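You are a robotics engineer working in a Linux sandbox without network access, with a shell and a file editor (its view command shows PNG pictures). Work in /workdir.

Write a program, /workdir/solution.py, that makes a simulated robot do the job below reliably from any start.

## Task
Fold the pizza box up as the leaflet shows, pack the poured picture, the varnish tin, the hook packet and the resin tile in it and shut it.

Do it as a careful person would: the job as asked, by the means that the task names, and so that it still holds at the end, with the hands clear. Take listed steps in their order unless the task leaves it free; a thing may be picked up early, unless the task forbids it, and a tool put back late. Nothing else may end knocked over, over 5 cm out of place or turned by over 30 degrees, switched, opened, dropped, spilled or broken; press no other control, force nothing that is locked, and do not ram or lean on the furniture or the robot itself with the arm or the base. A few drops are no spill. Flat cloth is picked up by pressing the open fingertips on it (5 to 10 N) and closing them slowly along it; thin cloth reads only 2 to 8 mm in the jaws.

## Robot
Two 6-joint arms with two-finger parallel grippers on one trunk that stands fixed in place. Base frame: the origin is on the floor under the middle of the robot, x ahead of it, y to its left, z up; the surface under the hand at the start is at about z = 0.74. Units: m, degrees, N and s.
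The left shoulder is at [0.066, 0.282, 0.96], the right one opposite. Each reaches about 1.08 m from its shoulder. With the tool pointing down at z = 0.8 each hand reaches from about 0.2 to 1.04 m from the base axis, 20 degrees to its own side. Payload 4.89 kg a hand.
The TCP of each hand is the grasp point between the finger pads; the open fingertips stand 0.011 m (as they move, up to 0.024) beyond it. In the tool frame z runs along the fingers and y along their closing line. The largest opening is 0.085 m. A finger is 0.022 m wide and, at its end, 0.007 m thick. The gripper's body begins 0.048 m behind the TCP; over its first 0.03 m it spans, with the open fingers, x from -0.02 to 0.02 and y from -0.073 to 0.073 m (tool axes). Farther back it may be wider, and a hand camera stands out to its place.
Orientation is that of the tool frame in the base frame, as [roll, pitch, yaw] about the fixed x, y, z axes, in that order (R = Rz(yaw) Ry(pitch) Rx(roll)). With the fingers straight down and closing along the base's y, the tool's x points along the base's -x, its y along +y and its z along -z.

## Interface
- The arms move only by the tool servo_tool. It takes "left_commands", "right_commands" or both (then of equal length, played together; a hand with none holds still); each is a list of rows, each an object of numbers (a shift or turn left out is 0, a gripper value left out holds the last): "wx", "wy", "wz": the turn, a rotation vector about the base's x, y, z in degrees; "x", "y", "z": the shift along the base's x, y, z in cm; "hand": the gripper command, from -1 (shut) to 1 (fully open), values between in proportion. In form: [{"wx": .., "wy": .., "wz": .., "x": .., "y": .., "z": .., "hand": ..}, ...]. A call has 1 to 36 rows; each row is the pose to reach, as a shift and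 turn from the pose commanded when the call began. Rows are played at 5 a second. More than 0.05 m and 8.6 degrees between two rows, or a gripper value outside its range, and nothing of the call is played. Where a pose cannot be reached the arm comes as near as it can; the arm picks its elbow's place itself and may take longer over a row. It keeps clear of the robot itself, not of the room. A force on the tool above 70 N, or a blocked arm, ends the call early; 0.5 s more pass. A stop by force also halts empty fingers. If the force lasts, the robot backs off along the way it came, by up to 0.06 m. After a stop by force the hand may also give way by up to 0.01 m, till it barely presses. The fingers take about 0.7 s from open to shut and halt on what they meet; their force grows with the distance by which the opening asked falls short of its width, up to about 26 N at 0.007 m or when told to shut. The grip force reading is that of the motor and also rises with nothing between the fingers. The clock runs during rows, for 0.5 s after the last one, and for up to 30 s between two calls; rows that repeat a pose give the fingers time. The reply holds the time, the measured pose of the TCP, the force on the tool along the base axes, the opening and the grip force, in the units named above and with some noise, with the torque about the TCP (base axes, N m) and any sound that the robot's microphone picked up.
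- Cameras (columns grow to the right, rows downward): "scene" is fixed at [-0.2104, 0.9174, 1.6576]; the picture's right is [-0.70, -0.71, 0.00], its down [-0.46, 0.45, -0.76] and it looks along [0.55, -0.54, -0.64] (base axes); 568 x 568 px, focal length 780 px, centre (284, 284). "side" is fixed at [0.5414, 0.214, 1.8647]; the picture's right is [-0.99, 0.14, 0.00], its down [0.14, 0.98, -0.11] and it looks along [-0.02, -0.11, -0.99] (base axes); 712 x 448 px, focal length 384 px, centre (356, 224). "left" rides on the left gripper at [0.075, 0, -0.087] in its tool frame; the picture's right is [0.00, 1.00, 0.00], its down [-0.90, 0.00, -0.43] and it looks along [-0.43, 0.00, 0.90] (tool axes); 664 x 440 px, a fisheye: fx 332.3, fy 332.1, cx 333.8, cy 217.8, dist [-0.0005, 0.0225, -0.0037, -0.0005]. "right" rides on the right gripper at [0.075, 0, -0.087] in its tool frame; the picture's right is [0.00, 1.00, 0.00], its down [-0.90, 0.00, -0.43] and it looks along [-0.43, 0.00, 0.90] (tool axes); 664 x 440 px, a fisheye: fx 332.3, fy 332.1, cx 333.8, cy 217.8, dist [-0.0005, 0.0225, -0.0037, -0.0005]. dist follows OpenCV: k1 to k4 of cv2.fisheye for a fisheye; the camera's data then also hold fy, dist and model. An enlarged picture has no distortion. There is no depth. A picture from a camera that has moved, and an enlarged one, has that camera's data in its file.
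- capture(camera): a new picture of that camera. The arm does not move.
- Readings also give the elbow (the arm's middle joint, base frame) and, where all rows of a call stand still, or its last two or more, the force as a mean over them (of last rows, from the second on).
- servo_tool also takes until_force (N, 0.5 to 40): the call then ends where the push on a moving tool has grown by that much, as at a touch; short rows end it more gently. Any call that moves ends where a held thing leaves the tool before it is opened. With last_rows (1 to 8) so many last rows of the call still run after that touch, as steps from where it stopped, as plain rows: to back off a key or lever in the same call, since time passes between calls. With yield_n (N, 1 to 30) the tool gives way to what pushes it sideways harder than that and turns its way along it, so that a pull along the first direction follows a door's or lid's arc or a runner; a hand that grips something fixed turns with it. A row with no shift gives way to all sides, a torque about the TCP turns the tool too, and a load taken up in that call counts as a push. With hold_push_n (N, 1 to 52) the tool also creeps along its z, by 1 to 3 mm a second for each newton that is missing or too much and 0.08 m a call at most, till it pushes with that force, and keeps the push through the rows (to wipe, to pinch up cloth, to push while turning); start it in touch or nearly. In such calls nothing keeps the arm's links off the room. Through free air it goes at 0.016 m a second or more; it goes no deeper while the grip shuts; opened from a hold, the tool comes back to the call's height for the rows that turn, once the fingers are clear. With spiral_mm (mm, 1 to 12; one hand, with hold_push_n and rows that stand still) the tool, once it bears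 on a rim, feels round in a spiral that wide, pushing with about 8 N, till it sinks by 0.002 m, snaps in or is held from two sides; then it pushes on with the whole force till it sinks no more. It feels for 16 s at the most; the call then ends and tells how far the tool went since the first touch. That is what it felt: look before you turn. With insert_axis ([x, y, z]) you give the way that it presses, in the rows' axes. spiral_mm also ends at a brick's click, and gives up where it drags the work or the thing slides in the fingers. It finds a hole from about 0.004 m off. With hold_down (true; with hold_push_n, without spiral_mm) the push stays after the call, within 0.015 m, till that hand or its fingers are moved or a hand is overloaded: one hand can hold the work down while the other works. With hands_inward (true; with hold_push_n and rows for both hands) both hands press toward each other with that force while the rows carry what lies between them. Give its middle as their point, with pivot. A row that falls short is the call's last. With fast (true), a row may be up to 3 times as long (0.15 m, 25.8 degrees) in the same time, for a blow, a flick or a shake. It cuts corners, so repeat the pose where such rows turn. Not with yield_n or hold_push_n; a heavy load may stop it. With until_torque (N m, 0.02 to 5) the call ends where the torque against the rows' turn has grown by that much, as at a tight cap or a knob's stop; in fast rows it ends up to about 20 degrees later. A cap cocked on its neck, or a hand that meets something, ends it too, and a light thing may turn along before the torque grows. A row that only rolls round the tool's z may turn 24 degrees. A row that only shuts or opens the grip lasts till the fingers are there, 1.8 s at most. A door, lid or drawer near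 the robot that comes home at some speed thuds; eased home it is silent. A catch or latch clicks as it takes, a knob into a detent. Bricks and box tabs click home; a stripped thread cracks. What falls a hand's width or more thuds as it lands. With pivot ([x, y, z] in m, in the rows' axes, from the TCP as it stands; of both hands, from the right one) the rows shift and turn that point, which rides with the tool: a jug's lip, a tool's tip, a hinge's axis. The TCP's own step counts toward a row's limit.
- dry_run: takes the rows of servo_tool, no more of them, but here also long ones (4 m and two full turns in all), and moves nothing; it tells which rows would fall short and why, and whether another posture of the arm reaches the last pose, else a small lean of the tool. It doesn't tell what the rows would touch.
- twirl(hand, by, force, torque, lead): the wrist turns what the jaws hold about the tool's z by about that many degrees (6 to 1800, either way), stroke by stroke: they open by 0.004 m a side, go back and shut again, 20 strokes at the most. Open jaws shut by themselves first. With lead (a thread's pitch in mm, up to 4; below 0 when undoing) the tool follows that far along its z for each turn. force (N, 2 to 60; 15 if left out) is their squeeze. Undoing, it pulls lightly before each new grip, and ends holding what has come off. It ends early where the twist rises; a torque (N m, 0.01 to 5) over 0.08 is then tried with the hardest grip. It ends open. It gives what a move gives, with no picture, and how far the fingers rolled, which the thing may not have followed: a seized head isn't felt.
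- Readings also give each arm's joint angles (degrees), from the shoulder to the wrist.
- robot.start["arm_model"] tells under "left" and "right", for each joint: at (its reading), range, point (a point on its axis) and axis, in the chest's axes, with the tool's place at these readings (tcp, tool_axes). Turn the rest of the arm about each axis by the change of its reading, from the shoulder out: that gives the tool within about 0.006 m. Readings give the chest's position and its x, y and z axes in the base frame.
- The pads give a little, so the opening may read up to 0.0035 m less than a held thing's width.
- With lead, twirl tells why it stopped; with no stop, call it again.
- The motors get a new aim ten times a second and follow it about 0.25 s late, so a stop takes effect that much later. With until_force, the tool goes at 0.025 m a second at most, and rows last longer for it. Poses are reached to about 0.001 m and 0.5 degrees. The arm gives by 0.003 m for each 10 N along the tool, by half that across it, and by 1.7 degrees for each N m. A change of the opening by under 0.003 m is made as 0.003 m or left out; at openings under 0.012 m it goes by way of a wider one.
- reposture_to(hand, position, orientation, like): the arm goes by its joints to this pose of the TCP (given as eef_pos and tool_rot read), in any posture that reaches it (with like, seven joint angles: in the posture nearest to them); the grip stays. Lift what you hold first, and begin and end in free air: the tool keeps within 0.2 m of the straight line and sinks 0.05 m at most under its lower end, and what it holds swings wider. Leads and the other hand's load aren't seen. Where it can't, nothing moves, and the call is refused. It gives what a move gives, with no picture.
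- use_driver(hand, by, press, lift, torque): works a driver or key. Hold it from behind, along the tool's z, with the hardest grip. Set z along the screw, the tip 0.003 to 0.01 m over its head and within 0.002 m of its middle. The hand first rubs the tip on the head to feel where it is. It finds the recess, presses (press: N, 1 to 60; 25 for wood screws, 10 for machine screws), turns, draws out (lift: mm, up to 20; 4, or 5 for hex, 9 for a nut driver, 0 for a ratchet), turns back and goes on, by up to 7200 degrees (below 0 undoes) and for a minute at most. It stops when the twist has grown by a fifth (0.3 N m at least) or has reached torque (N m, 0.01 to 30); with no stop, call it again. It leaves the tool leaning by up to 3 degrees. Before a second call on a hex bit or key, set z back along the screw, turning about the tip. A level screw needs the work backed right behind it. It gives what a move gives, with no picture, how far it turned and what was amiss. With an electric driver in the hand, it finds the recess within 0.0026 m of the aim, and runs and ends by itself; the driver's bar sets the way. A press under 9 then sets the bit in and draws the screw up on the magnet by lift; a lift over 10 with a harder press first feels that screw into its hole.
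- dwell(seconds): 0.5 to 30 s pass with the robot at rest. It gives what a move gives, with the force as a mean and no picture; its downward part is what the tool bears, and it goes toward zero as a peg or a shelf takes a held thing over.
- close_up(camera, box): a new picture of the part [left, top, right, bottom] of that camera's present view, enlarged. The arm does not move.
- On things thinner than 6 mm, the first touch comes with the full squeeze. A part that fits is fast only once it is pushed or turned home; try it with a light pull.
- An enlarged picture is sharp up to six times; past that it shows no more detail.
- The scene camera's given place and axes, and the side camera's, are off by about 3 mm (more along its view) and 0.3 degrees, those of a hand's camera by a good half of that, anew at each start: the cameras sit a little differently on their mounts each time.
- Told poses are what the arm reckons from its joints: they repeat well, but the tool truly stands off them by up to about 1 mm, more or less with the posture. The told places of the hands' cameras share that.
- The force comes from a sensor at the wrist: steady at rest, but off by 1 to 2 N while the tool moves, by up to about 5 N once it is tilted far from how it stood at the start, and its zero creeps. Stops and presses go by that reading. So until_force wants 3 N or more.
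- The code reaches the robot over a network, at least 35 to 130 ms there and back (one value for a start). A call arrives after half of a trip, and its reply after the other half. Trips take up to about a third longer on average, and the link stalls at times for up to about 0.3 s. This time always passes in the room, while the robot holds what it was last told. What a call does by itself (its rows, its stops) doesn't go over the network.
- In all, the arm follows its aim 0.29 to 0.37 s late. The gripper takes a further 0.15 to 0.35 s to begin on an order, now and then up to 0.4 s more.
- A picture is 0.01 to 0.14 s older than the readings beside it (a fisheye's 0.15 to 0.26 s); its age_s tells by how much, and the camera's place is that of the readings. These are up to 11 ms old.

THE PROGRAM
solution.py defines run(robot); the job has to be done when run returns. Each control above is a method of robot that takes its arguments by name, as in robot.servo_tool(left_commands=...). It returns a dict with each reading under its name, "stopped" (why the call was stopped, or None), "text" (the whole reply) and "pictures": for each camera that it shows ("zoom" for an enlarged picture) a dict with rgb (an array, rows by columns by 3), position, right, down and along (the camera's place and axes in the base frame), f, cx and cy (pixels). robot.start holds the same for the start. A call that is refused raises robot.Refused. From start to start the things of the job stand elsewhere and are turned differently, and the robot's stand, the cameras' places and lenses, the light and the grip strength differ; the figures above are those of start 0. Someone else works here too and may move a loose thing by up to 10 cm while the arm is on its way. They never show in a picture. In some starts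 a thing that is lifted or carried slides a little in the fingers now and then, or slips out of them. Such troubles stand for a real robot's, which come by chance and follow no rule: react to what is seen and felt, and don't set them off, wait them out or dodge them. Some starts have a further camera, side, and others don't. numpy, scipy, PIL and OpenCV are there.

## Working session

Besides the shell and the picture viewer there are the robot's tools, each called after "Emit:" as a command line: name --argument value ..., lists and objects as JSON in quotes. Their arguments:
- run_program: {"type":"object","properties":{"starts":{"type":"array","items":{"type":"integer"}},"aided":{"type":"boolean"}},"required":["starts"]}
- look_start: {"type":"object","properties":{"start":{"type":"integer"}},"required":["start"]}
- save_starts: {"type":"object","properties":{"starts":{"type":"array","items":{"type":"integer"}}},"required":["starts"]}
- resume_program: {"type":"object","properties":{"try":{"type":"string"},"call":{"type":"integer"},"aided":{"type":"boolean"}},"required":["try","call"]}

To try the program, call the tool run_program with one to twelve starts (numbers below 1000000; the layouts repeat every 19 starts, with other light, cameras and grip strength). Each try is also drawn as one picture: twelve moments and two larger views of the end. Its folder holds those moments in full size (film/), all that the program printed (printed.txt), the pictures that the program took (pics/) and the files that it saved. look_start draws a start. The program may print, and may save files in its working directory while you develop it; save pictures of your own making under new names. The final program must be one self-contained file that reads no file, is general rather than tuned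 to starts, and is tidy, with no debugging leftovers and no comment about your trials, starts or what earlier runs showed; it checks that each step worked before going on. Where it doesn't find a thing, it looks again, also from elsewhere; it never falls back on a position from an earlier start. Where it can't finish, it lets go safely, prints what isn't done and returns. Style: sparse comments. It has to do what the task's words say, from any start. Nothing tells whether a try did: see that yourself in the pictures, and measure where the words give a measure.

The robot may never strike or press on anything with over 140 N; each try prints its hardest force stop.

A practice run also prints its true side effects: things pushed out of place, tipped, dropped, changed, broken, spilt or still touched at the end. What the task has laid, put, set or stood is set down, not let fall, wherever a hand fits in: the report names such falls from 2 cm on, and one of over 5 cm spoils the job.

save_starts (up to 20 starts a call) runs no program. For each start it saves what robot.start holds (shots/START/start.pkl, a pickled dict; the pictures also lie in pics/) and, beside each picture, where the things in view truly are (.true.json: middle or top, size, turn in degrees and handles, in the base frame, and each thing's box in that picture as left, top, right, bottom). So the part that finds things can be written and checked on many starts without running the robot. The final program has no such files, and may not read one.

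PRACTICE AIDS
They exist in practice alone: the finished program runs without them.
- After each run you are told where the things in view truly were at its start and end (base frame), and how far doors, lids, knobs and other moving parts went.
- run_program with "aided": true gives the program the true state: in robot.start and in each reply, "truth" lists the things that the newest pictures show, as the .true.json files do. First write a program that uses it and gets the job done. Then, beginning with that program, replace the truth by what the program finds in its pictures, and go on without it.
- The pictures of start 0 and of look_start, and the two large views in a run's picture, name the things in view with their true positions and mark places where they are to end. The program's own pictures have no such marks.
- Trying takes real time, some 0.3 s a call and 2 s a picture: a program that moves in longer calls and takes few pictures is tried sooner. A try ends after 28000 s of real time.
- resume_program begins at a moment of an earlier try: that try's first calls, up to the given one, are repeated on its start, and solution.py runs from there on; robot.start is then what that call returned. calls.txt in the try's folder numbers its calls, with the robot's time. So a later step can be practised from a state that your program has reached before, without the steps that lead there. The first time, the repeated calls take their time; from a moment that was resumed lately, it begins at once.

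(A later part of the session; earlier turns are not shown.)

```bash
cd /workdir && cat src/see.py
```

```text
CARD = 0.003
ENDS = (-1, 1)


def mirrored(half):
    return list(half) + [(-u, v) for u, v in reversed(half)]


def blank():
    """The panels lying flat, by name: parent, a point of the crease, the way out from it, outline."""
    panels = {'base': (None, (0, 0), (0, 1), mirrored([(0.0915, -0.0965), (0.0915, 0.0965)]))}
    tabs = [(0.0883, -0.1513), (0.0853, -0.197), (0.068, -0.197), (0.065, -0.2), (0.035, -0.2), (0.032, -0.197)]
    for name, parent, half in (('front', 'base', [(0.092, -0.0965), (0.092, -0.1446)]),
                               ('top', 'front', [(0.0883, -0.1446), (0.0883, -0.1513)]), ('inner', 'top', tabs),
                               ('back', 'base', [(0.091, 0.0965), (0.091, 0.1446)]),
                               ('lid', 'back', [(0.087, 0.1446), (0.087, 0.3277)]),
                               ('flap', 'lid', [(0.081, 0.3277), (0.0695, 0.367)])):
        panels[name] = (parent, (0, half[0][1]), (0, np.sign(half[0][1])), mirrored(half))
    wing = [(0.087, 0.151), (0.094, 0.1525), (0.102, 0.158), (0.112, 0.168), (0.12, 0.18), (0.126, 0.194), (0.126, 0.3055), (0.087, 0.3205)]
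    for s in ENDS:
        turned = lambda outline: [(s * u, v) for u, v in outline]
        panels['side', s] = ('base', (s * 0.0915, 0), (s, 0), turned([(0.0915, -0.0932), (0.139, -0.0932), (0.139, 0.0932), (0.0915, 0.0932)]))
        for e, corner, end in ((-1, -0.134, -0.153), (1, 0.13, 0.148)):
            ear = [(0.094, e * 0.0932), (0.094, end), (0.1265, end), (0.137, corner), (0.137, e * 0.0932)]
            panels['ear', s, e] = (('side', s), (0, e * 0.0932), (0, e), turned(ear))
        panels['wing', s] = ('lid', (s * 0.087, 0), (s, 0), turned(wing))
    return panels


PANELS = blank()


def along(a, b, gap=0.005):
    """Points on the line from a to b, its direction and the normal to its right, for each point."""
    a, b = np.array(a, float), np.array(b, float)
    n = max(1, int(np.linalg.norm(b - a) / gap))
    t = unit(b - a)
    return [((*(a + (b - a) * (i + 0.5) / n), 0), (*t, 0), (t[1], -t[0], 0)) for i in range(n)]


def around(outline, gap=0.005):
    """The same for a closed outline, with the normals pointing outward."""
    outline = list(outline)
    if cv2.contourArea(np.float32(outline), True) < 0:
        outline.reverse()
    return np.array([q for a, b in zip(outline, outline[1:] + outline[:1]) for q in along(a, b, gap)])


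def cut_edges(name):
    q = around(PANELS[name][3])
    for other, (parent, point, way, _) in PANELS.items():
        if name in (other, parent):
            q = q[np.abs((q[:, 0, :2] - point) @ way) > 0.001]
    return q


CUTS = {name: cut_edges(name) for name in PANELS}
SLOTS = np.concatenate([around([(s * 0.032, -0.092), (s * 0.068, -0.092), (s * 0.068, -0.088), (s * 0.032, -0.088)], 0.0025) for s in ENDS])
CREST = np.array(along((-0.08, -0.1431), (0.08, -0.1431)) + along((0.08, -0.1528), (-0.08, -0.1528)))
COVER = around(mirrored([(0.088, 0.1436), (0.088, 0.3287)]))


def placed(box, angles):
    """Axes and origin of each panel's middle plane in the base frame."""
    out = {None: (np.column_stack([box.u, box.v, UP]), box.at(0, 0, CARD / 2))}
    for name, (parent, point, way, _) in PANELS.items():
        (R, o), a = out[parent], angles.get(name, 0)
        d, point = np.array([*way, 0.0]), np.array([*point, 0.0])
        turn = np.eye(3) + (cosd(a) - 1) * (np.outer(d, d) + np.outer(UP, UP)) + sind(a) * (np.outer(UP, d) - np.outer(d, UP))
        out[name] = (R @ turn, o + R @ (point - turn @ point))
    del out[None]
    return out


def hull(p, R, g, own):
    """Balls that cover a gripper: their middles and radii."""
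    y = g / 2
    balls = [(0, s * b, c, r) for s in ENDS for b, c, r in ((y + 0.004, tip_length(g) - 0.006, 0.014), (y + 0.008, -0.005, 0.017), (y + 0.016, -0.025, 0.02),
                                                            (0.6 * y + 0.026, -0.045, 0.022), (0.3 * y + 0.01, -0.05, 0.02), (0.04, -0.07, 0.024))]
    balls += [(0, 0, -0.095, 0.04)]
    if not own:
        balls += [(0.075, 0, -0.09, 0.04), (-0.04, 0, -0.09, 0.03)] + [(0, 0, -z, 0.055) for z in (0.13, 0.18, 0.23, 0.28)]
    balls = np.array(balls)
    return p + balls[:, :3] @ R.T, balls[:, 3]


class Shot:
    """A picture with its camera and the grippers that may be in its way."""

    def __init__(self, name, cam, hands):
        self.name, self.told, self.rgb = name, cam, cam['rgb']
        self.mount(np.zeros(6))
        self.balls = [hull(*pose, h == name) for h, pose in hands.items()]
        rgb = self.rgb.astype(np.float32)
        self.light = cv2.GaussianBlur(np.log(rgb @ np.float32([0, 0.3, 0.7]) + 12), (0, 0), 0.8)
        self.colour = cv2.GaussianBlur(np.log(rgb + 20), (0, 0), 0.8)
        hue = self.colour[..., ::2] - self.colour[..., 1:2]
        self.exposed = (1.02 - cv2.GaussianBlur(np.float32(rgb[..., 1] > 246), (0, 0), 12))**2
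        self.hue = hue - np.median(hue[rgb[..., 1] > np.median(rgb[..., 1]) * 0.8], 0)

    def mount(self, error):
        """Correct the camera's place by a shift and a turn in its own axes."""
        axes = np.column_stack([self.told[k] for k in ('right', 'down', 'along')])
        self.eye = np.asarray(self.told['position']) + axes @ error[:3]
        self.axes = axes @ Rot.from_rotvec(error[3:]).as_matrix()

    def project(self, P):
        cam = self.told
        x, y, z = np.moveaxis((P - self.eye) @ self.axes, -1, 0)
        if cam.get('model') == 'fisheye':
            r = np.maximum(np.hypot(x, y), 1e-9)
            t = np.arctan2(r, z)
            s = np.where(t < 1.2, t * np.polyval(list(cam['dist'])[::-1] + [1], t * t) / r, 1e4)
        else:
            s = 1 / np.maximum(z, 1e-4)
        return np.stack([cam['cx'] - 0.5 + cam['f'] * x * s, cam['cy'] - 0.5 + cam.get('fy', cam['f']) * y * s], -1)

    def sees(self, P):
        q, (h, w) = self.project(P), self.rgb.shape[:2]
        ok = (q > 4).all(-1) & (q[..., 0] < w - 5) & (q[..., 1] < h - 5)
        ray = P - self.eye
        far = np.linalg.norm(ray, axis=-1)
        ray = ray / far[..., None]
        if self.told.get('model') == 'fisheye':
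            ok &= ray @ self.axes[:, 2] > 0.47
        for middles, radii in self.balls:
            for c, r in zip(middles - self.eye, radii):
                t = ray @ c
                ok &= (c @ c - t * t > r * r) | (t < 0) | (t > far + r)
        return ok

    def sample(self, image, q):
        q = q.astype(np.float32)
        return cv2.remap(image, q[..., 0], q[..., 1], cv2.INTER_LINEAR, borderMode=cv2.BORDER_REPLICATE)

    def across(self, P, T, D):
        """Where edges lie in the picture, and their normals there, turned towards D."""
        q = self.project(P)
        t = self.project(P + T * 1e-4) - q
        n = t[:, ::-1] * [1, -1] / np.maximum(np.linalg.norm(t, axis=1, keepdims=True), 1e-9)
        return q, n * np.sign(((self.project(P + D * 1e-4) - q) * n).sum(1, keepdims=True) + 1e-12)

    def contrast(self, q, n, signed, reach, colour=False):
        """The fall of light across each edge, in steps of half a pixel out to reach on both sides."""
        steps = np.arange(-reach - 0.5, reach + 0.6, 0.5)[:, None]
        line = q[:, None] + n[:, None] * steps
        beside = n[:, None, ::-1] * [1, -1]
        profile = np.mean([self.sample(self.colour if colour else self.light, line + beside * k) for k in (-3, -1.5, 0, 1.5, 3)], 0)
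        fall = profile[:, :-2] - profile[:, 2:]
        if colour:
            return np.linalg.norm(fall, axis=-1)
        return np.where(signed[:, None], np.maximum(fall, 0), np.abs(fall))


def strength(contrast):
    return contrast**2 / (contrast**2 + 0.03**2)


def hidden(eye, P, places):
    """Which points lie behind a panel."""
    out = np.zeros(len(P), bool)
    for name, (R, o) in places.items():
        e, q = (eye - o) @ R, (P - o) @ R
        behind = q[:, 2] * np.sign(e[2]) < -CARD / 2 - 0.0008
        hit = e[:2] + (q[:, :2] - e[:2]) * (e[2] / np.where(behind, e[2] - q[:, 2], 1))[:, None]
        rim = BOUNDS[name]
        out |= behind & (hit @ rim[:, 2, :2].T < (rim[:, 0] * rim[:, 2]).sum(1) + 0.002).all(1)
    return out


BOUNDS = {name: around(cv2.convexHull(np.float32(p[3]))[:, 0], 1) for name, p in PANELS.items()}


class Edges:
    """The box's edges that a picture should show, kept in their panels' own axes."""

    def __init__(self, shot, box, angles, names=PANELS):
        places, parts = placed(box, angles), []
        for name in names:
            R, o = places[name]
            eye = (shot.eye - o) @ R
            face = UP * np.sign(eye[2]) * CARD / 2
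            p, t, m = CUTS[name].transpose(1, 0, 2)
            view = np.cross(eye - p, t)
            rim = (((eye - p) * m).sum(1) > 0.3 * np.linalg.norm(view, axis=1))
            dark = np.where(rim[:, None], -face * 1000, m)
            parts += [(name, p + face, t, dark, rim | (R[2, 2] > 0.95)), (name, (p - face)[rim], t[rim], -dark[rim], True)]
            if name == 'base' and angles.get('inner', 0) < 45:
                parts.append((name, SLOTS[:, 0] + face, SLOTS[:, 1], -SLOTS[:, 2], True))
            if name == 'top' and angles.get('inner', 0) > 45:
                parts.append((name, CREST[:, 0] + face, CREST[:, 1], -CREST[:, 2], False))
            if name == 'lid' and eye[2] < 0 and angles.get('lid', 0) > 30:
                parts.append((name, COVER[:, 0] + face / 2, COVER[:, 1], COVER[:, 2], True))
        self.shot, self.names = shot, list(PANELS)
        self.panel = np.concatenate([np.full(len(q[1]), self.names.index(q[0])) for q in parts])
        self.local = np.concatenate([np.stack(q[1:4], 1) for q in parts])
        self.signed = np.concatenate([np.broadcast_to(q[4], len(q[1])) for q in parts])
        P, T, _ = self.world(places)
        ray = (P - shot.eye) / np.linalg.norm(P - shot.eye, axis=1, keepdims=True)
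        keep = shot.sees(P) & ~hidden(shot.eye, P, places) & (np.abs((ray * T).sum(1)) < 0.9)
        self.panel, self.local, self.signed = self.panel[keep], self.local[keep], self.signed[keep]
        self.q, self.n = shot.across(*self.world(places))

    def world(self, places):
        R, o = (np.array([places[name][k] for name in self.names])[self.panel] for k in (0, 1))
        P, T, D = np.einsum('nij,nkj->kni', R, self.local)
        return P + o, T, D

    def shift(self, places):
        return ((self.shot.project(self.world(places)[0]) - self.q) * self.n).sum(1)

    def contrast(self, reach):
        if not len(self.q):
            return np.zeros((0, int(4 * reach + 1)))
        return self.shot.contrast(self.q, self.n, self.signed, reach)


def peaks(contrast):
    """Offset in pixels and weight of the best edge on each profile."""
    i = np.clip(contrast.argmax(1), 1, contrast.shape[1] - 2)
    a, b, c = (contrast[np.arange(len(i)), i + k] for k in (-1, 0, 1))
    fine = np.clip((a - c) / np.minimum(2 * (a - 2 * b + c), -1e-9), -1, 1)
    return (i + fine - contrast.shape[1] // 2) / 2, strength(b) * (b >= np.maximum(a, c))


def solve(J, offset, weight, x, spread):
    """A robust step that explains the offsets, with x held near zero by its spread."""
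    step = np.zeros(len(x))
    for scale in (3, 1.5, 1, 1):
        w = 0.2 * weight / (1 + ((offset - J @ step) / scale)**2)**2
        step = np.linalg.solve(J.T @ (J * w[:, None]) + np.diag(spread**-2.0), J.T @ (w * offset) - x / spread**2)
    return step


def nudged(box, x):
    return Frame(box.o + [x[0], x[1], 0], box.yaw + x[2])


def agreement(shots, box, angles, names=PANELS):
    """How clearly each expected edge shows."""
    return np.concatenate([strength(Edges(s, box, angles, names).contrast(1).max(1)) for s in shots])


def clarity(shots, box, angles):
    """How well the edges along the box and those across it both agree with the pictures."""
    edges = [Edges(s, box, angles) for s in shots]
    shown = np.concatenate([strength(e.contrast(1).max(1)) for e in edges])
    lengthwise = np.concatenate([np.abs(e.world(placed(box, angles))[1] @ box.v) > 0.7 for e in edges])
    return min(shown[k].sum() / max(k.sum(), 30) for k in (lengthwise, ~lengthwise))


def slide(shots, box, angles, names):
    """The best place for the box within a finger's width or so."""
    grid = np.mgrid[-0.015:0.015:21j, -0.015:0.015:21j, -5:5:15j].reshape(3, -1).T
    score = -20 * (grid**2 @ [1e3, 1e3, 0.004])
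    for s in shots:
        edges = Edges(s, box, angles, names)
        if len(edges.q):
            J = np.array([edges.shift(placed(nudged(box, d), angles)) / d.max() for d in np.diag([1e-3, 1e-3, 0.1])])
            table = cv2.dilate(strength(edges.contrast(45)), np.ones((1, 5)))
            table[:, [0, -1]] = 0
            score += table[np.arange(len(table)), np.clip(np.rint(grid @ J * 2) + 90, 0, 180).astype(int)].sum(1)
    return nudged(box, grid[score.argmax()])


def borne(name):
    """A panel and all that hang on it."""
    return [name] + [n for child, p in PANELS.items() if p[0] == name for n in borne(child)]


def swing(shots, box, angles, name, low, high):
    """The angle at which a panel's edges show best."""
    tried = np.arange(low, high + 0.1, 1 if name in ('front', 'back', 'lid') else 2)
    return tried[np.argmax([(agreement(shots, box, {**angles, name: a}, borne(name)) - 0.4).sum() for a in tried])]


def refine(shots, box, angles, loose, mounts=None):
    """Fit the box's place and the loose angles; given mounts, fill in the hand cameras' errors too."""
    spread = np.array([0.02, 0.02, 5] + [3] * len(loose) + ([0.0012] * 3 + [0.002] * 3) * 2 * (mounts is not None))

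    def state(x):
        if mounts is not None:
            mounts.update(zip(HANDS, x[-12:].reshape(2, 6)))
            for s in shots:
                s.mount(mounts[s.name])
        return nudged(box, x), {**angles, **{n: angles.get(n, 0) + d for n, d in zip(loose, x[3:])}}
    x = np.zeros(len(spread))
    for reach in (5, 3.5, 2.5, 2):
        now = state(x)
        edges = [Edges(s, *now) for s in shots]
        offset, weight = peaks(np.concatenate([e.contrast(reach) for e in edges]))
        J = []
        for d in np.diag(spread * 0.01):
            places = placed(*state(x + d))
            J.append(np.concatenate([e.shift(places) for e in edges]) / d.max())
        x += solve(np.array(J).T, offset, weight, x, spread)
    return state(x)


class Plan:
    """The pictures laid out on a level plane, as a map with x down its rows."""

    def __init__(self, shots, low, high, border, z, cell):
        x, y = np.mgrid[low[0] - border:high[0] + border:cell, low[1] - border:high[1] + border:cell]
        self.points, self.cell = np.stack([x, y, np.full_like(x, z)], -1), cell
        self.inside = np.uint8((x > low[0]) & (x < high[0]) & (y > low[1]) & (y < high[1]))
        self.views = []
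        for s in shots:
            seen = cv2.erode(np.float32(s.sees(self.points[::3, ::3])), np.ones((2, 2)))
            q = s.project(self.points)
            detail = np.float32(s.told['f'] / 330 / np.linalg.norm(self.points - s.eye, axis=-1))
            self.views.append((s, q, cv2.resize(seen, x.shape[::-1]) * s.sample(s.exposed, q) * detail**3))

    def mean(self, read):
        total = sum(seen for _, _, seen in self.views) + 1e-3
        return sum(read(s, q) * (seen / total)[..., None] for s, q, seen in self.views)

    def edges(self, colour=False):
        """The direction in which the light falls, and the same without its sign."""
        def read(s, q):
            image = np.atleast_3d(cv2.GaussianBlur(s.sample(s.colour if colour else s.light, q), (0, 0), 0.7))
            g = -(np.gradient(image, axis=0) + 1j * np.gradient(image, axis=1))
            square = (g * g).sum(-1)
            g, square = g[..., 0] / np.sqrt(np.abs(square) + 0.03**2), square / (np.abs(square) + (0.06 if colour else 0.03)**2)
            return np.float32(np.stack([g.real, g.imag, square.real, square.imag], -1))
        return cv2.GaussianBlur(self.mean(read), (0, 0), 0.8)

    def match(self, field, points, values):
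        """For every cell, the summed product of the values with the field at the points' offsets."""
        cells = np.rint(points / self.cell).astype(int)
        r = np.abs(cells).max(0)
        stamp = np.zeros((*(2 * r + 1), field.shape[2]), np.float32)
        np.add.at(stamp, tuple((cells + r).T), values)
        return cv2.matchTemplate(cv2.copyMakeBorder(field, r[0], r[0], r[1], r[1], cv2.BORDER_CONSTANT), stamp, cv2.TM_CCORR)


def edge_values(normals, signed):
    n = normals[:, 0] + 1j * normals[:, 1]
    n /= np.abs(n)
    return np.column_stack([n.real * signed, n.imag * signed, (n * n).real * ~signed, (n * n).imag * ~signed])


def search_box(shots, low, high, table, angles, yaws):
    """The likeliest place of the box, from its level edges on the table and at the height of its walls."""
    levels = [(z, Plan(shots, low, high, 0.39, table + z, 0.003)) for z in (CARD, 0.048)]
    fields = [plan.edges() for _, plan in levels]
    best = (-np.inf, None)
    for yaw in yaws:
        parts = []
        for name, (R, o) in placed(Frame([0, 0, 0], yaw), angles).items():
            q = {'base': SLOTS * [[1], [1], [-1]], 'top': CREST}.get(name, CUTS[name])
            if len(q) and (name != 'base' or angles.get('inner', 0) < 45) and (name != 'top' or angles.get('inner', 0) > 45):
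                P, T, M = (q @ R.T).transpose(1, 0, 2)
                flat = R[2, 2] > 0.95 and name != 'top'
                values = edge_values(M if flat else np.cross(T, UP) + 1e-9, np.full(len(q), flat))
                parts.append(np.column_stack([P + o, values])[np.abs(T[:, 2]) < 0.2])
        parts, score = np.concatenate(parts), 0
        for (z, plan), field in zip(levels, fields):
            on = parts[np.abs(parts[:, 2] - z) < 0.005]
            if len(on):
                score = score + plan.match(field, on[:, :2], on[:, 3:])
        score = score * plan.inside
        if score.max() > best[0]:
            best = (score.max(), Frame([*plan.points.reshape(-1, 3)[score.argmax(), :2], table], yaw))
    return best[1]


def fit_box(shots, box, angles, swings):
    """Place and angles of the box near an estimate; swings gives a range for each panel that has been moved."""
    moved = {n for name in swings for n in borne(name)}
    box, angles = slide(shots, box, angles, [n for n in PANELS if n not in moved]), dict(angles)
    for name, (low, high) in swings.items():
        angles[name] = swing(shots, box, angles, name, low, high)
    locked = ('front', 'top', 'inner', ('side', -1), ('side', 1)) if angles.get('inner', 0) > 45 else ()
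    return refine(shots, box, angles, [n for n in angles if n in swings or n not in locked])


ROUNDING = {'picture': 0.0013, 'tin': 0.0025, 'hooks': 0.0003, 'tile': 0.0015}


def ramp(x, low, high):
    return np.clip((x - low) / (high - low), 0, 1)


def tint(name, hue):
    """How well a hue (red and blue, each against green) suits a thing."""
    red, blue = hue[..., :1], hue[..., 1:]
    orange = ramp(red, 0.03, 0.12) * ramp(-blue, 0.15, 0.35)
    return {'picture': 1.5 * ramp(red, 0.03, 0.12) * ramp(blue - 0.6 * red, 0.02, 0.12) + 0.6 * orange, 'tile': orange, 'hooks': ramp(-red, 0.1, 0.25) * ramp(-blue, -0.35, -0.2),
            'tin': ramp(-blue, 0.05, 0.25) * ramp(-red, -0.12, -0.04), 'tape': ramp(red, 0.1, 0.25) * ramp(blue, 0.05, 0.15)}[name]


def find_edge(shots, table):
    """How far ahead the table's front edge lies, by the pink tape along it."""
    plan = Plan(shots, (0.25, -0.55), (0.75, 0.55), 0, table, 0.002)
    tape = plan.mean(lambda s, q: tint('tape', s.sample(s.hue, q)))[..., 0].mean(1)
    i = tape.argmax()
    return plan.points[i + np.argmax(tape[i:] < tape[i] / 2), 0, 0] - 0.013 if tape[i] > 0.25 else None


def shape(name, grow=0.0):
    a, b = SIZES[name][0] / 2 + grow, SIZES[name][1] / 2 + grow
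    return [tuple(level(t)[:2] * a) for t in range(0, 360, 10)] if name == 'tin' else [(a, b), (-a, b), (-a, -b), (a, -b)]


def search_item(shots, name, low, high, floor, taken=()):
    """The likeliest place, heading and score of a thing that lies flat, outside the taken areas."""
    plan = Plan(shots, low, high, 0.08, floor + SIZES[name][2], 0.002)
    tinted = np.max([tint(name, s.sample(s.hue, q)) * (seen[..., None] > 0) for s, q, seen in plan.views], 0)
    field = np.dstack([plan.edges(True)[..., 2:], np.float32(tinted)])
    for area in taken:
        cv2.fillConvexPoly(plan.inside, cv2.convexHull(np.int32((area - plan.points[0, 0])[:, :2] / plan.cell)[:, ::-1]), 0)
    rim, ring = around(shape(name, -ROUNDING[name]), 0.002), around(shape(name, 0.012), 0.002)[:, 0]
    face = np.concatenate([around(shape(name, -d), 0.003)[:, 0] for d in (0.004, 0.009, 0.015)])
    paint = 2 * np.sign(face[:, 1]) if name == 'hooks' else np.ones(len(face))
    best = (-np.inf,)
    for yaw in range(0, {'tin': 1, 'tile': 90, 'picture': 180, 'hooks': 360}[name], 3 if name == 'picture' else 6):
        R = rot(UP, yaw).T
        values = np.zeros((len(rim) + len(face) + len(ring), 3))
        values[:len(rim), :2] = edge_values(rim[:, 2] @ R, np.zeros(len(rim), bool))[:, 2:] / len(rim)
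        values[len(rim):, 2] = np.r_[paint * 0.4 / len(face), np.full(len(ring), -0.4 / len(ring))]
        score = plan.match(field, (np.concatenate([rim[:, 0], face, ring]) @ R)[:, :2], values) * plan.inside
        if score.max() > best[0]:
            best = (score.max(), np.r_[plan.points.reshape(-1, 3)[score.argmax(), :2], floor], yaw)
    return best[1], best[2], best[0]


def fit_item(shot, name, p, yaw):
    """Place and heading of a thing from the rim of its top, and how much of that rim shows."""
    rim = around(shape(name, -ROUNDING[name]), 0.003)
    spread, x = np.array([0.01, 0.01, 0.01 if name == 'tin' else 10]), np.zeros(3)

    def world(x):
        P, T, M = (rim @ rot(UP, yaw + x[2]).T).transpose(1, 0, 2)
        return np.array([P + p + [x[0], x[1], SIZES[name][2]], T, M])
    for reach in (7, 4, 2.5, 2):
        keep = shot.sees(world(x)[0])
        if keep.sum() < 12:
            return p, yaw, 0
        q, n = shot.across(*world(x)[:, keep])
        offset, weight = peaks(shot.contrast(q, n, None, reach, True))
        J = np.array([((shot.project(world(x + d)[0, keep]) - q) * n).sum(1) / d.max() for d in np.diag(spread * 0.01)])
        x += solve(J.T, offset, weight, x, spread)
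    return p + [x[0], x[1], 0], yaw + x[2], (weight * (np.abs(offset) < 1.5)).sum() / max(keep.sum(), 0.7 * len(rim))
```

```bash
cd /workdir && cat src/job.py
```

```text
PAD = 0.0062
CARD = 0.003
WALL = 0.0511
MARGIN = 0.085
SIZES = {'picture': (0.14, 0.05, 0.017), 'tin': (0.046, 0.046, 0.018), 'hooks': (0.06, 0.04, 0.018), 'tile': (0.042, 0.042, 0.016)}
SPOTS = {'picture': (0.0, 0.051), 'tin': (-0.049, -0.024), 'hooks': (0.001, -0.019), 'tile': (0.05, -0.024)}
HULL = np.array([(s * u, v) for s in (1, -1) for u, v in ((0.0845, -0.199), (0.1375, -0.1525), (0.1375, 0.1485), (0.1255, 0.3045), (0.0695, 0.366))])


class Failed(Exception):
    pass


def tip_length(g):
    return float(np.sqrt(0.05715**2 - (g / 2 - 0.0053)**2) - 0.0326)


def cosd(a):
    return np.cos(np.radians(a))


def sind(a):
    return np.sin(np.radians(a))


def heading(d):
    return np.degrees(np.arctan2(d[1], d[0]))


def level(a):
    return np.array([cosd(a), sind(a), 0.0])


def wrap(a, period=360):
    return (a + period / 2) % period - period / 2


def inward(h, p):
    """Heading of the camera at which the wrist is in the middle of its range."""
    s = 1 if h == 'left' else -1
    d = p[:2] - [0.06, 0.42 * s]
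    return heading(d) + s * np.degrees(np.arcsin(0.133 / max(np.linalg.norm(d), 0.15))) + 180


def tips(point, cam, g, z=-UP):
    R = tool(z, cam)
    return point - R[:, 2] * tip_length(g), R, g


def pad(point, out, lean, cam, g):
    """Pose that puts the inner edge of the outer fingertip at point, leaning outward."""
    R = tool(-out * sind(lean) - UP * cosd(lean), cam)
    side = np.sign(R[:, 1] @ (out * cosd(lean) - UP * sind(lean)))
    return point - R @ [0, side * g / 2, tip_length(g)], R, g


def footprint(name, p, yaw, margin=0.0):
    a, b = level(yaw) * (SIZES[name][0] / 2 + margin), level(yaw + 90) * (SIZES[name][1] / 2 + margin)
    return np.array([p + i * a + j * b for i, j in ((1, 1), (1, -1), (-1, -1), (-1, 1))])[:, :2]


def overlap(a, b):
    return cv2.intersectConvexConvex(*(cv2.convexHull(np.float32(q * 1000)) for q in (a, b)))[0] > 0


class Frame:
    """The middle of the box's base, with v towards the lid and u away from the robot."""

    def __init__(self, o, yaw):
        self.o, self.yaw = np.array(o, float), yaw
        self.v = level(yaw)
        self.u = level(yaw + 90) * np.sign(level(yaw + 90)[0])

    def at(self, u, v, z=0.0):
        return self.o + self.u * u + self.v * v + UP * z

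    def local(self, p):
        return (np.asarray(p) - self.o) @ np.column_stack([self.u, self.v, UP])

    def toward(self, other, t):
        return Frame(self.o + (other.o - self.o) * t, self.yaw + wrap(other.yaw - self.yaw) * t)


class Job:
    def __init__(self, robot):
        self.robot = robot
        self.A = Arms(robot)
        self.table = 0.74
        self.items = {}

    u = property(lambda self: self.box.u)
    v = property(lambda self: self.box.v)

    def at(self, u, v, z=0.0):
        return self.box.at(u, v, z)

    def own(self, h):
        return -self.v if h == self.F else self.v

    def wait(self, seconds):
        self.A.last = self.robot.dwell(seconds=seconds)

    def rise(self, h, z=0.12, **kw):
        p = self.A.p[h].copy()
        if p[2] < self.table + z:
            p[2] = self.table + z
            return self.A.move(**{h: (p,)}, **kw)

    def way(self, h, pose, z):
        """Up, over and down, with the camera swinging past the robot's side of the wrist."""
        p, R = self.A.p[h], self.A.R[h]
        a, b = p.copy(), pose[0].copy()
        a[2], b[2] = max(a[2], self.table + z), max(b[2], self.table + z)
        m = (a + b) / 2
        turns = [wrap(heading(r[:, 0]) - inward(h, q)) for q, r in ((a, R), (b, pose[1]))]
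        half = tool(R[:, 2] + pose[1][:, 2], level(inward(h, m) + np.mean(turns)))
        return [(a,), (m, half), (b,) + tuple(pose[1:]), pose]

    def go(self, z=0.12, rest=1, **poses):
        A = self.A
        stop = A.move(**{h: self.way(h, pose, z) for h, pose in poses.items()}, rest=rest)
        astray = {h: pose for h, pose in poses.items() if np.linalg.norm(A.pos(h) - pose[0]) > 0.002}
        if astray and not stop:
            self.note('ASTRAY ' + ' '.join(fmt(A.pos(h) - q[0], 1000) for h, q in astray.items()))
            for h in astray:
                A.sync(h)
            stop = A.move(**astray, rest=rest + 1)
        return stop

    def aside(self, h):
        return tips(self.at(0.05, 0.07, 0.25) + self.own(h) * 0.36, -self.u, 0.085)

    def view(self, h, v, z=0.13, cam=None, clear=0.12):
        self.go(**{h: tips(self.at(0, v, z), self.own(h) if cam is None else cam, 0.085)}, z=clear, rest=2)
        self.locate()

    def hold(self, h, u, v, force):
        A, cam = self.A, self.own(h)
        self.go(**{h: tips(self.at(u, v, 0.009), cam, 0.04)})
        A.move(**{h: tips(self.at(u, v), cam, 0.04)}, step=0.003)
        A.move(**{h: (None,)}, rest=4, hold_push_n=force, hold_down=True)
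        A.move(**{h: (A.p[h] + A.force(h) * [1, 1, 0] / 4000,)}, rest=2, hold_push_n=force, hold_down=True)
        self.note('hold')

    def release(self, h):
        self.A.sync(h)
        self.rise(h, rest=2)
        self.A.sync(h)

    # Making room

    def work_frame(self):
        side = -np.sign(self.v[1])
        y = np.clip(self.box.o[1] * side, np.interp(self.edge, [0.48, 0.58], [-0.05, 0.05]), 0.14) * side
        return Frame([self.edge + MARGIN, y, self.table], -90 * side)

    def work_area(self):
        goal = self.work_frame()
        swept = [self.box.toward(goal, t).at(u * 1.15, v + np.sign(v) * 0.02) for t in np.linspace(0, 1, 5) for u, v in HULL]
        room = [goal.at(u, v) for u in (-0.14, 0.195) for v in (-0.24, 0.41)]
        return np.array(swept)[:, :2], np.array(room)[:, :2]

    def free_spot(self, name, areas):
        p, _ = self.items[name]
        spots = [np.array([self.edge + x, y * np.sign(p[1]), self.table]) for x in np.arange(0.1, 0.33, 0.02) for y in np.arange(0.3, 0.56, 0.02)]
        for gap in (0.045, 0.025):
            taken = list(areas) + [footprint(n, *q, gap - 0.02) for n, q in self.items.items() if n != name]
            free = [q for q in spots if not any(overlap(footprint(name, q, 0 if name != 'hooks' else 90, 0.02), a) for a in taken)]
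            if free:
                return min(free, key=lambda q: np.linalg.norm(q - p))
        raise Failed(f'no free place for the {name}')

    def make_room(self):
        for _ in range(8):
            areas = self.work_area()
            name = next((n for n, q in self.items.items() if any(overlap(footprint(n, *q), a) for a in areas)), None)
            if name is None:
                return
            h = self.hand_for(name)
            if self.pick(h, name):
                self.put(h, name, self.free_spot(name, areas), level(180), [], 0.035)
            self.see_item(h, name)
        raise Failed('could not make room for the box')

    def draw_blank(self):
        """Bring the blank square to the table's edge, so that its near flaps overhang."""
        A, F, L = self.A, self.F, self.L
        goal = self.work_frame()
        notch = {F: (0.0973, -0.166), L: (0.0895, 0.34)}
        for _ in range(5):
            off = {h: self.at(0, notch[h][1])[0] - goal.o[0] for h in HANDS}
            if max(abs(d) for d in off.values()) < 0.009:
                return
            short = [h for h, o in ((F, L), (L, F)) if off[h] + 0.25 * off[o] < -0.005 and off[h] < 0]
            if short:
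                h = min(short, key=off.get)
                u, v = (-0.1365, 0.25) if h == L else (-0.1485, -0.07)
                P = lambda gap, z: tips(self.at(u - gap, v, z), -self.u, 0.0)
                self.go(**{h: P(0.012, 0.02)})
                A.move(**{h: [P(0.012, -0.006), P(0.75 * off[h], -0.006), P(0.75 * off[h] + 0.005, -0.006)]}, step=0.01)
            else:
                P = lambda h, f, gap, z: tips(f.at(notch[h][0] + gap, notch[h][1], z), -f.u, 0.0)
                self.go(**{h: P(h, self.box, 0.006, 0.012) for h in HANDS})
                A.move(**{h: P(h, self.box, 0.006, -0.002) for h in HANDS}, step=0.003, rest=2)
                self.note('notch')
                A.move(**{h: [P(h, self.box.toward(goal, t), 0, -0.002) for t in np.linspace(0, 1, 6)] for h in HANDS}, step=0.012, rest=2)
                self.note('drawn')
                A.move(**{h: P(h, goal, 0.004, 0.01) for h in HANDS})
                self.box = goal
            self.view_blank()
        raise Failed('could not bring the blank to the edge')

    # Folding

    def pry(self, h, hinge, out, r, cam, load, top=40):
        """Push the card's edge towards its crease and carry it up by friction."""
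        P = lambda s, z: pad(hinge + out * s + UP * z, out, 5, cam, 0.04)
        self.go(**{h: P(r + 0.007, 0.008)}, z=0.09)
        arc = [P((r - load) * cosd(t), (r - load) * sind(t)) for t in np.arange(0, top + 0.1, min(4, 0.17 / r))]
        self.A.move(**{h: [P(r + 0.007, -0.0035), P(r - load, -0.0035), P(r - load, -0.0035)] + arc}, step=0.004, rest=1)
        self.note('pried')
        self.A.move(**{h: [P(r * cosd(top) + 0.012, r * sind(top)), P(r + 0.014, 0.012)]}, step=0.02)

    def crease(self, h, u, v, way, r, over, view):
        """Raise a flap and fold it past its place, since it springs back."""
        A = self.A
        hinge, out = self.at(u, v), self.u * way[0] + self.v * way[1]
        cam = self.own(h) if way[0] else -self.u
        P = lambda s, z, lean, g=0.04: pad(hinge + out * s + UP * z, out, lean, cam, g)
        for attempt in range(3):
            if way[0] < 0:
                self.go(**{h: P(r + 0.008, 0.01, 20, 0.06)}, z=0.09)
                start = [P(r + 0.008, -0.012, 20, 0.06), P(r - 0.009, -0.012, 20, 0.06), P(r - 0.01, -0.002, 20, 0.06)]
            else:
                self.pry(h, hinge, out, r, cam, 0.009 + 0.003 * attempt)
                start = [P(r + 0.012, 0, 15), P(r - 0.006, 0, 15)]
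            A.move(**{h: start + [P(0.6 * r, 0.005, 26), P(0.45 * r, 0.45 * r, 22)]}, step=0.005, rest=2)
            self.note('under')
            if A.force(h) @ out > 1.5:
                break
            self.rise(h, 0.09)
        rho = r - 0.008
        Q = lambda t: P(rho * cosd(t) + CARD / 2 * sind(t), CARD / 2 + rho * sind(t) - CARD / 2 * cosd(t), np.interp(t, [70, 110], [20, 6]))
        A.move(**{h: [Q(t) for t in np.linspace(70, over, 11)] + [(Q(over)[0] - UP * d,) for d in (0.004, 0.008, 0.011) if over > 170]}, rest=2)
        self.note('over')
        self.wait(7)
        A.move(**{h: [Q(t) for t in np.linspace(over - 15, over * 0.46, 6)]}, rest=1)
        self.view(h, view)

    def fold_sides(self):
        self.hold(self.L, 0, 0.065, 50)
        self.view(self.F, -0.08)
        for side in (-1, 1):
            self.crease(self.F, side * 0.0915, -0.05, (side, 0), 0.047, 174, -0.08)
        self.release(self.L)

    def ear(self, h, side, end, over, seconds):
        """Straddle an ear with the fingers and turn it about its crease."""
        A = self.A
        hinge = self.at(side * 0.0915, end * 0.0932, 0.024)

        def P(t, g=0.006):
            d = self.v * end * cosd(t) - self.u * side * sind(t)
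            return tips(hinge + d * 0.041, d * side, g)
        self.go(**{h: P(-22, 0.07)}, z=0.09)
        A.move(**{h: P(-18)}, turn=2, rest=3)
        self.note('ear in')
        A.move(**{h: [P(t) for t in np.linspace(-18, over, 23)]}, rest=2)
        self.note('ear over')
        self.wait(seconds)
        A.move(**{h: [P(t) for t in np.linspace(over - 8, 85, 9)] + [P(85, 0.03)]}, rest=3)
        self.rise(h, 0.09)

    def fold_ears(self):
        for h, other, end, spot, view in ((self.F, self.L, -1, 0.25, -0.08), (self.L, self.F, 1, -0.16, 0.11)):
            self.hold(other, 0, spot, 25)
            self.view(h, view)
            for side in (1, -1):
                self.ear(h, side, end, 148, 6)
                self.view(h, view)
            self.release(other)

    def raise_front(self):
        A, h, out, cam = self.A, self.F, -self.v, -self.u
        hinge = self.at(0, -0.0965)
        P = lambda s, z, a: pad(hinge - out * s + UP * z, out, a, cam, 0.04)
        self.pry(h, hinge, out, 0.0995, cam, 0.0045, 42)
        A.move(**{h: [P(-0.110, 0, 12), P(-0.095, 0, 12), P(-0.089, 0.012, 30), P(-0.086, 0.022, 40)]}, step=0.005, rest=1)
        self.note('under')
        A.move(**{h: [P(-0.080, 0.032, 48), P(-0.047, 0.044, 48)]}, step=0.008, rest=1)
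        A.move(**{h: [P(-0.064 * cosd(t) - 0.0015, 0.064 * sind(t), np.interp(t, [45, 90], [48, 18])) for t in np.linspace(50, 95, 7)]}, rest=1)
        self.note('front up')
        A.move(**{h: [P(-0.045, 0.06, 40), P(-0.1, 0.075, 45)]}, rest=1)

    def roll_front(self):
        A, h, out, cam = self.A, self.F, -self.v, -self.u
        hinge = self.at(0, -0.0965)

        def P(s, z, a, g):
            return pad(hinge - out * (s - g * cosd(a)) + UP * (z - g * sind(a)), out, a, cam, g)

        def push(s0, z0, rho, t, a, g=None):
            """The inner finger on a panel that leans inward by t from its crease at (s0, z0)."""
            d, n = np.array([sind(t), cosd(t)]), np.array([cosd(t), -sind(t)])
            across, up = np.array([cosd(a), sind(a)]), np.array([-sind(a), cosd(a)])
            corners = [0 * up, PAD * across, 0.0135 * across + 0.006 * up]
            q = np.array([s0, z0]) + d * rho - n * (CARD / 2 + max(c @ n for c in corners))
            return P(q[0], q[1], a, (q[0] + np.interp(t, [140, 175], [0.004, CARD / 2])) / cosd(a) if g is None else g)
        self.go(**{h: P(-0.105, 0.055, 45, 0.042)}, z=0.13)
        A.move(**{h: [push(0, 0.0015, 0.08, t, 45, 0.042) for t in np.linspace(-45, 0, 8)]}, step=0.012, rest=1)
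        self.note('up')
        for lo, hi in ((15, 45), (55, 85)):
            A.move(**{h: [push(0.003, 0.0496, 0.032, t, np.interp(t, [15, 85], [45, 25]), 0.042) for t in np.linspace(lo, hi, 4)]}, rest=1)
            self.note(f'{hi}')
        for lo, hi in ((90, 105), (110, 120), (125, 150)):
            A.move(**{h: [push(0.0067, 0.0496, np.interp(t, [90, 120, 165], [0.03, 0.032, 0.04]), t, np.interp(t, [90, 160], [25, 0])) for t in np.linspace(lo, hi, 5)]}, rest=3)
            self.note(f'{hi}')
        T = lambda s, z, g: tips(hinge + self.v * (s - g / 2) + UP * z, cam, g)
        A.move(**{h: [T(0.033, 0.014, 0.036), T(0.033, 0.002, 0.036)]}, step=0.003, rest=2)
        self.note('low')
        for g in (0.026, 0.02, 0.015, 0.01):
            A.move(**{h: T(g - 0.0015, 0.003, g)}, step=0.002, rest=4)
        A.grip(**{h: 0.0})
        self.note('pinched')
        A.grip(**{h: 0.03})

    def seat_front(self):
        A, h = self.A, self.F
        P = lambda z: tips(self.at(0, -0.0895, z), -self.u, 0.0)
        self.go(**{h: P(0.058)})
        A.move(**{h: P(0.051)}, step=0.003)
        A.move(**{h: (None,)}, rest=8, hold_push_n=20)
        self.note('seated')
        self.release(h)

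    def fold_front(self):
        F = self.F
        self.hold(self.L, 0, 0.055, 35)
        self.view(F, -0.1, cam=-self.u)
        self.raise_front()
        self.view(F, -0.1, 0.15, -self.u)
        self.roll_front()
        self.view(F, -0.1, cam=-self.u)
        self.seat_front()
        self.view(F, -0.1, cam=-self.u)
        self.release(self.L)

    def crease_lid(self):
        F, L = self.F, self.L
        self.go(**{L: tips(self.at(0, 0.3, 0.13), self.v, 0.085)})
        self.hold(F, 0, 0.17, 50)
        self.view(L, 0.3)
        for side in (-1, 1):
            self.crease(L, side * 0.087, 0.285, (side, 0), 0.039, 169, 0.3)
        self.go(**{L: tips(self.at(0, 0.36, 0.13), self.v, 0.085)})
        self.release(F)
        self.hold(F, 0.04, 0.175, 50)
        self.locate()
        self.crease(L, -0.05, 0.3277, (0, 1), 0.038, 104, 0.32)
        self.release(F)

    def front(self, v, z, lean):
        """The shut fingers, leaning outward, with their inner corner at (v, z)."""
        p, R, g = tips(self.at(0, v, z), -self.v, 0.0, self.v * sind(lean) - UP * cosd(lean))
        return p + R[:, 0] * 0.011, R, g

    def brace(self):
        self.go(**{self.F: self.front(-0.078, 0.08, 50)})
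        self.A.move(**{self.F: self.front(-0.080, 0.062, 50)}, step=0.003, rest=2)
        self.note('brace')

    def raise_lid(self):
        A, F, L = self.A, self.F, self.L

        def P(t, g=0.0):
            lean = min(t - 30, 45)
            z = self.v * sind(lean) - UP * cosd(lean)
            flap = self.v * cosd(t + 60) + UP * sind(t + 60)
            return tips(self.at(0, 0.0965 + 0.2312 * cosd(t), 0.0015 + 0.2312 * sind(t)) + flap * 0.02, -self.u, g, z)
        self.view(F, -0.05)
        self.brace()
        p, R, g = P(0, 0.04)
        self.go(**{L: (p - R[:, 2] * 0.04, R, g)}, z=0.09)
        A.move(**{L: (p,)}, step=0.02, rest=1)
        A.grip(**{L: 0.0})
        self.note('flap gripped')
        A.move(**{L: [P(t) for t in np.linspace(0, 88, 14)]}, rest=2)
        self.note('lid up')
        self.wait(6)
        A.move(**{L: [P(t) for t in np.linspace(80, 38, 6)]}, rest=2)
        A.grip(**{L: 0.04})
        A.move(**{L: (A.p[L] - A.R[L][:, 2] * 0.07,)})
        self.note('lid free')
        self.go(**{L: self.aside(L)}, z=0.25)
        self.view(F, -0.03, 0.15)

    # Packing

    def hand_for(self, name):
        return 'left' if self.items[name][0][1] > 0 else 'right'

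    def grasp_heading(self, h, name):
        """Where the camera points: clear of the neighbours and the leaflet, and easy on the wrist."""
        p, yaw = self.items[name]
        turns = {'picture': (0, 180), 'hooks': (90, 270), 'tile': range(0, 360, 90), 'tin': range(0, 360, 15)}[name]

        def cost(a):
            jaws = np.array([p + level(a) * i * 0.013 + level(a + 90) * j * 0.057 for i in (1, -1) for j in (1, -1)])[:, :2]
            c = 500 * sum(overlap(jaws, footprint(n, *q)) for n, q in self.items.items() if n != name)
            twist = abs(wrap(a - inward(h, p)))
            c += twist + 400 * (twist > 160)
            if p[0] > self.edge + 0.3:
                c += 150 * (abs(cosd(a)) + (sind(a) * p[1] < 0) * abs(sind(a)))
            return c
        return min((yaw + t for t in turns), key=cost)

    def pick(self, h, name):
        A = self.A
        width = SIZES[name][name != 'hooks']
        for z in (0.11, 0.04, 0.04, 0.04):
            p, cam = self.items[name][0], level(self.grasp_heading(h, name))
            self.go(**{h: tips(p + UP * z, cam, 0.085)}, z=0.1, rest=2)
            self.see_item(h, name)
            if z < 0.1 and np.linalg.norm(self.items[name][0] - p) < 0.008:
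                break
        p, cam = self.items[name][0], level(self.grasp_heading(h, name))
        A.move(**{h: tips(p + UP * 0.028, cam, min(width + 0.024, 0.085))}, rest=2)
        grasp = tips(p + UP * 0.003, cam, width)[0]
        if A.move(**{h: (grasp,)}, step=0.005, until_force=8):
            self.rise(h)
            return False
        A.grip(**{h: width - 0.008})
        A.move(**{h: (None,)}, rest=1)
        self.note('gripped ' + name)
        if abs(A.width(h) - width) > 0.005:
            A.grip(**{h: min(width + 0.024, 0.085)})
            self.rise(h)
            return False
        return True

    def put(self, h, name, spot, cam, via, z):
        A = self.A
        width = SIZES[name][name != 'hooks']
        P = lambda p, c, up: (tips(np.r_[p[:2], self.table + up], c, width)[0], tool(-UP, c))
        self.rise(h, z + tip_length(width), carrying=True)
        for p, c in via + [(spot, cam)]:
            if A.move(**{h: self.way(h, P(p, c, z), 0)}, step=0.03, carrying=True):
                self.note('lost')
                return False
        A.move(**{h: (None,)}, rest=1)
        self.see_held(h, name)
        floor = spot[2] - self.table
        A.move(**{h: P(spot, cam, floor - 0.002)}, step=0.003, until_force=4, carrying=True)
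        self.note('down')
        A.grip(**{h: width + 0.007})
        self.rise(h, 0.07, step=0.015)
        self.items[name] = (spot, heading(cam) + 90 * (name == 'hooks'))
        self.go(**{h: tips(spot + UP * 0.11, cam, 0.085)}, rest=2)
        return True

    def pack(self):
        for name in SIZES:
            for attempt in range(4):
                h = self.hand_for(name)
                other = 'right' if h == 'left' else 'left'
                self.go(**{other: self.aside(other)}, z=0.15)
                u, v, _ = self.box.local(self.items[name][0])
                if v > 0.15:
                    self.go(**{h: tips(self.at(0.18, v, 0.15), self.v, 0.085)}, z=0.15 if self.box.local(self.A.p[h])[1] > 0.35 else 0.25)
                if self.pick(h, name):
                    u, v, _ = self.box.local(self.items[name][0])
                    via = [(self.at(0.18, v), self.v), (self.at(0.18, 0), self.v)] if v > 0.15 else [(self.at(min(u, 0.18), v), self.A.R[h][:, 0])]
                    if self.put(h, name, self.at(*SPOTS[name], CARD), -self.u, via, 0.07):
                        self.locate()
                        self.see_item(h, name)
                        break

    # Shutting

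    def behind(self, phi, r, lean, g):
        """The forward finger on the outside of the lid; phi counts from lying flat, r from the lid's crease."""
        wall = min(phi, 90)
        d, n = np.array([-cosd(phi), sind(phi)]), np.array([-sind(phi), -cosd(phi)])
        e, z = np.array([cosd(lean), sind(lean)]), np.array([sind(lean), -cosd(lean)])
        c = min([g / 2 * e, (g / 2 + PAD) * e, (g / 2 + 0.0135) * e - 0.006 * z], key=lambda c: c @ n)
        s, up = np.array([-0.0481 * cosd(wall), 0.0015 + 0.0481 * sind(wall)]) + d * r + n * CARD / 2 - c
        return tips(self.at(0, 0.0965 - s, up), -self.u, g, -self.v * z[0] + UP * z[1])

    def astride(self, phi):
        """The open hand with one finger on the lid and one behind the back wall."""
        r = 0.08
        for _ in range(4):
            lean = np.degrees(np.arcsin((WALL + r * sind(phi) - 0.036) / 0.085))
            r = (0.085 * cosd(lean) - 0.002) / -cosd(phi)
        return self.behind(phi, r, lean, 0.085)

    def shut(self):
        A, F, L, B = self.A, self.F, self.L, self.behind
        self.go(**{L: self.aside(L)}, z=0.25)
        self.view(F, -0.03, 0.15)
        self.brace()
        self.go(**{L: tips(self.at(0, 0.37, 0.03), -self.u, 0, -self.v * sind(60) - UP * cosd(60))}, z=0.2)
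        A.move(**{L: [B(phi, 0.165, np.interp(phi, [60, 130], [60, 45]), 0) for phi in np.linspace(15, 135, 13)]}, rest=1)
        self.note('135')
        A.move(**{L: [B(140, 0.12, 40, 0.04), B(145, 0.085, 38, 0.085), B(150, 0.08, 34, 0.085)]}, step=0.015, rest=1)
        self.note('150')
        A.move(**{F: [(A.p[F] + UP * 0.008,), self.front(-0.125, 0.078, 50), self.front(-0.125, 0.075, 25)]}, step=0.02)
        A.move(**{L: [self.astride(160), self.astride(165)]}, step=0.01, rest=2)
        self.note('165')
        A.move(**{F: self.front(-0.081, 0.074, 25)}, step=0.005, rest=2)
        self.note('pushed')
        for phi, z in ((168, 0.066), (171.5, 0.06), (176, 0.059)):
            A.move(**{F: self.front(-0.082, z, 25), L: self.astride(phi)}, step=0.003, rest=2)
            self.note(f'down {phi}')
        A.move(**{F: [self.front(-0.1, 0.065, 25), self.front(-0.1, 0.1, 25), self.front(-0.06, 0.1, 10)]}, step=0.015, rest=1)
        A.move(**{F: self.front(-0.06, 0.054, 10)}, step=0.003, rest=2, until_force=15)
        self.note('home')
        A.move(**{L: (A.p[L] + UP * 0.1 + self.v * 0.03,)}, step=0.01)
        self.wait(6)
        A.move(**{F: (A.p[F] + UP * 0.1,)}, step=0.01)
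        self.go(**{L: self.aside(L)}, z=0.2)
        self.view(F, -0.05, 0.17)

    def view_blank(self):
        self.go(**{h: tips(self.at(-0.015, v, 0.14), -self.u, 0.085) for h, v in ((self.F, -0.06), (self.L, 0.24))}, rest=2)
        self.locate()

    def steps(self):
        return [self.make_room, self.draw_blank, self.fold_sides, self.fold_ears, self.fold_front, self.crease_lid, self.raise_lid, self.pack, self.shut]
```

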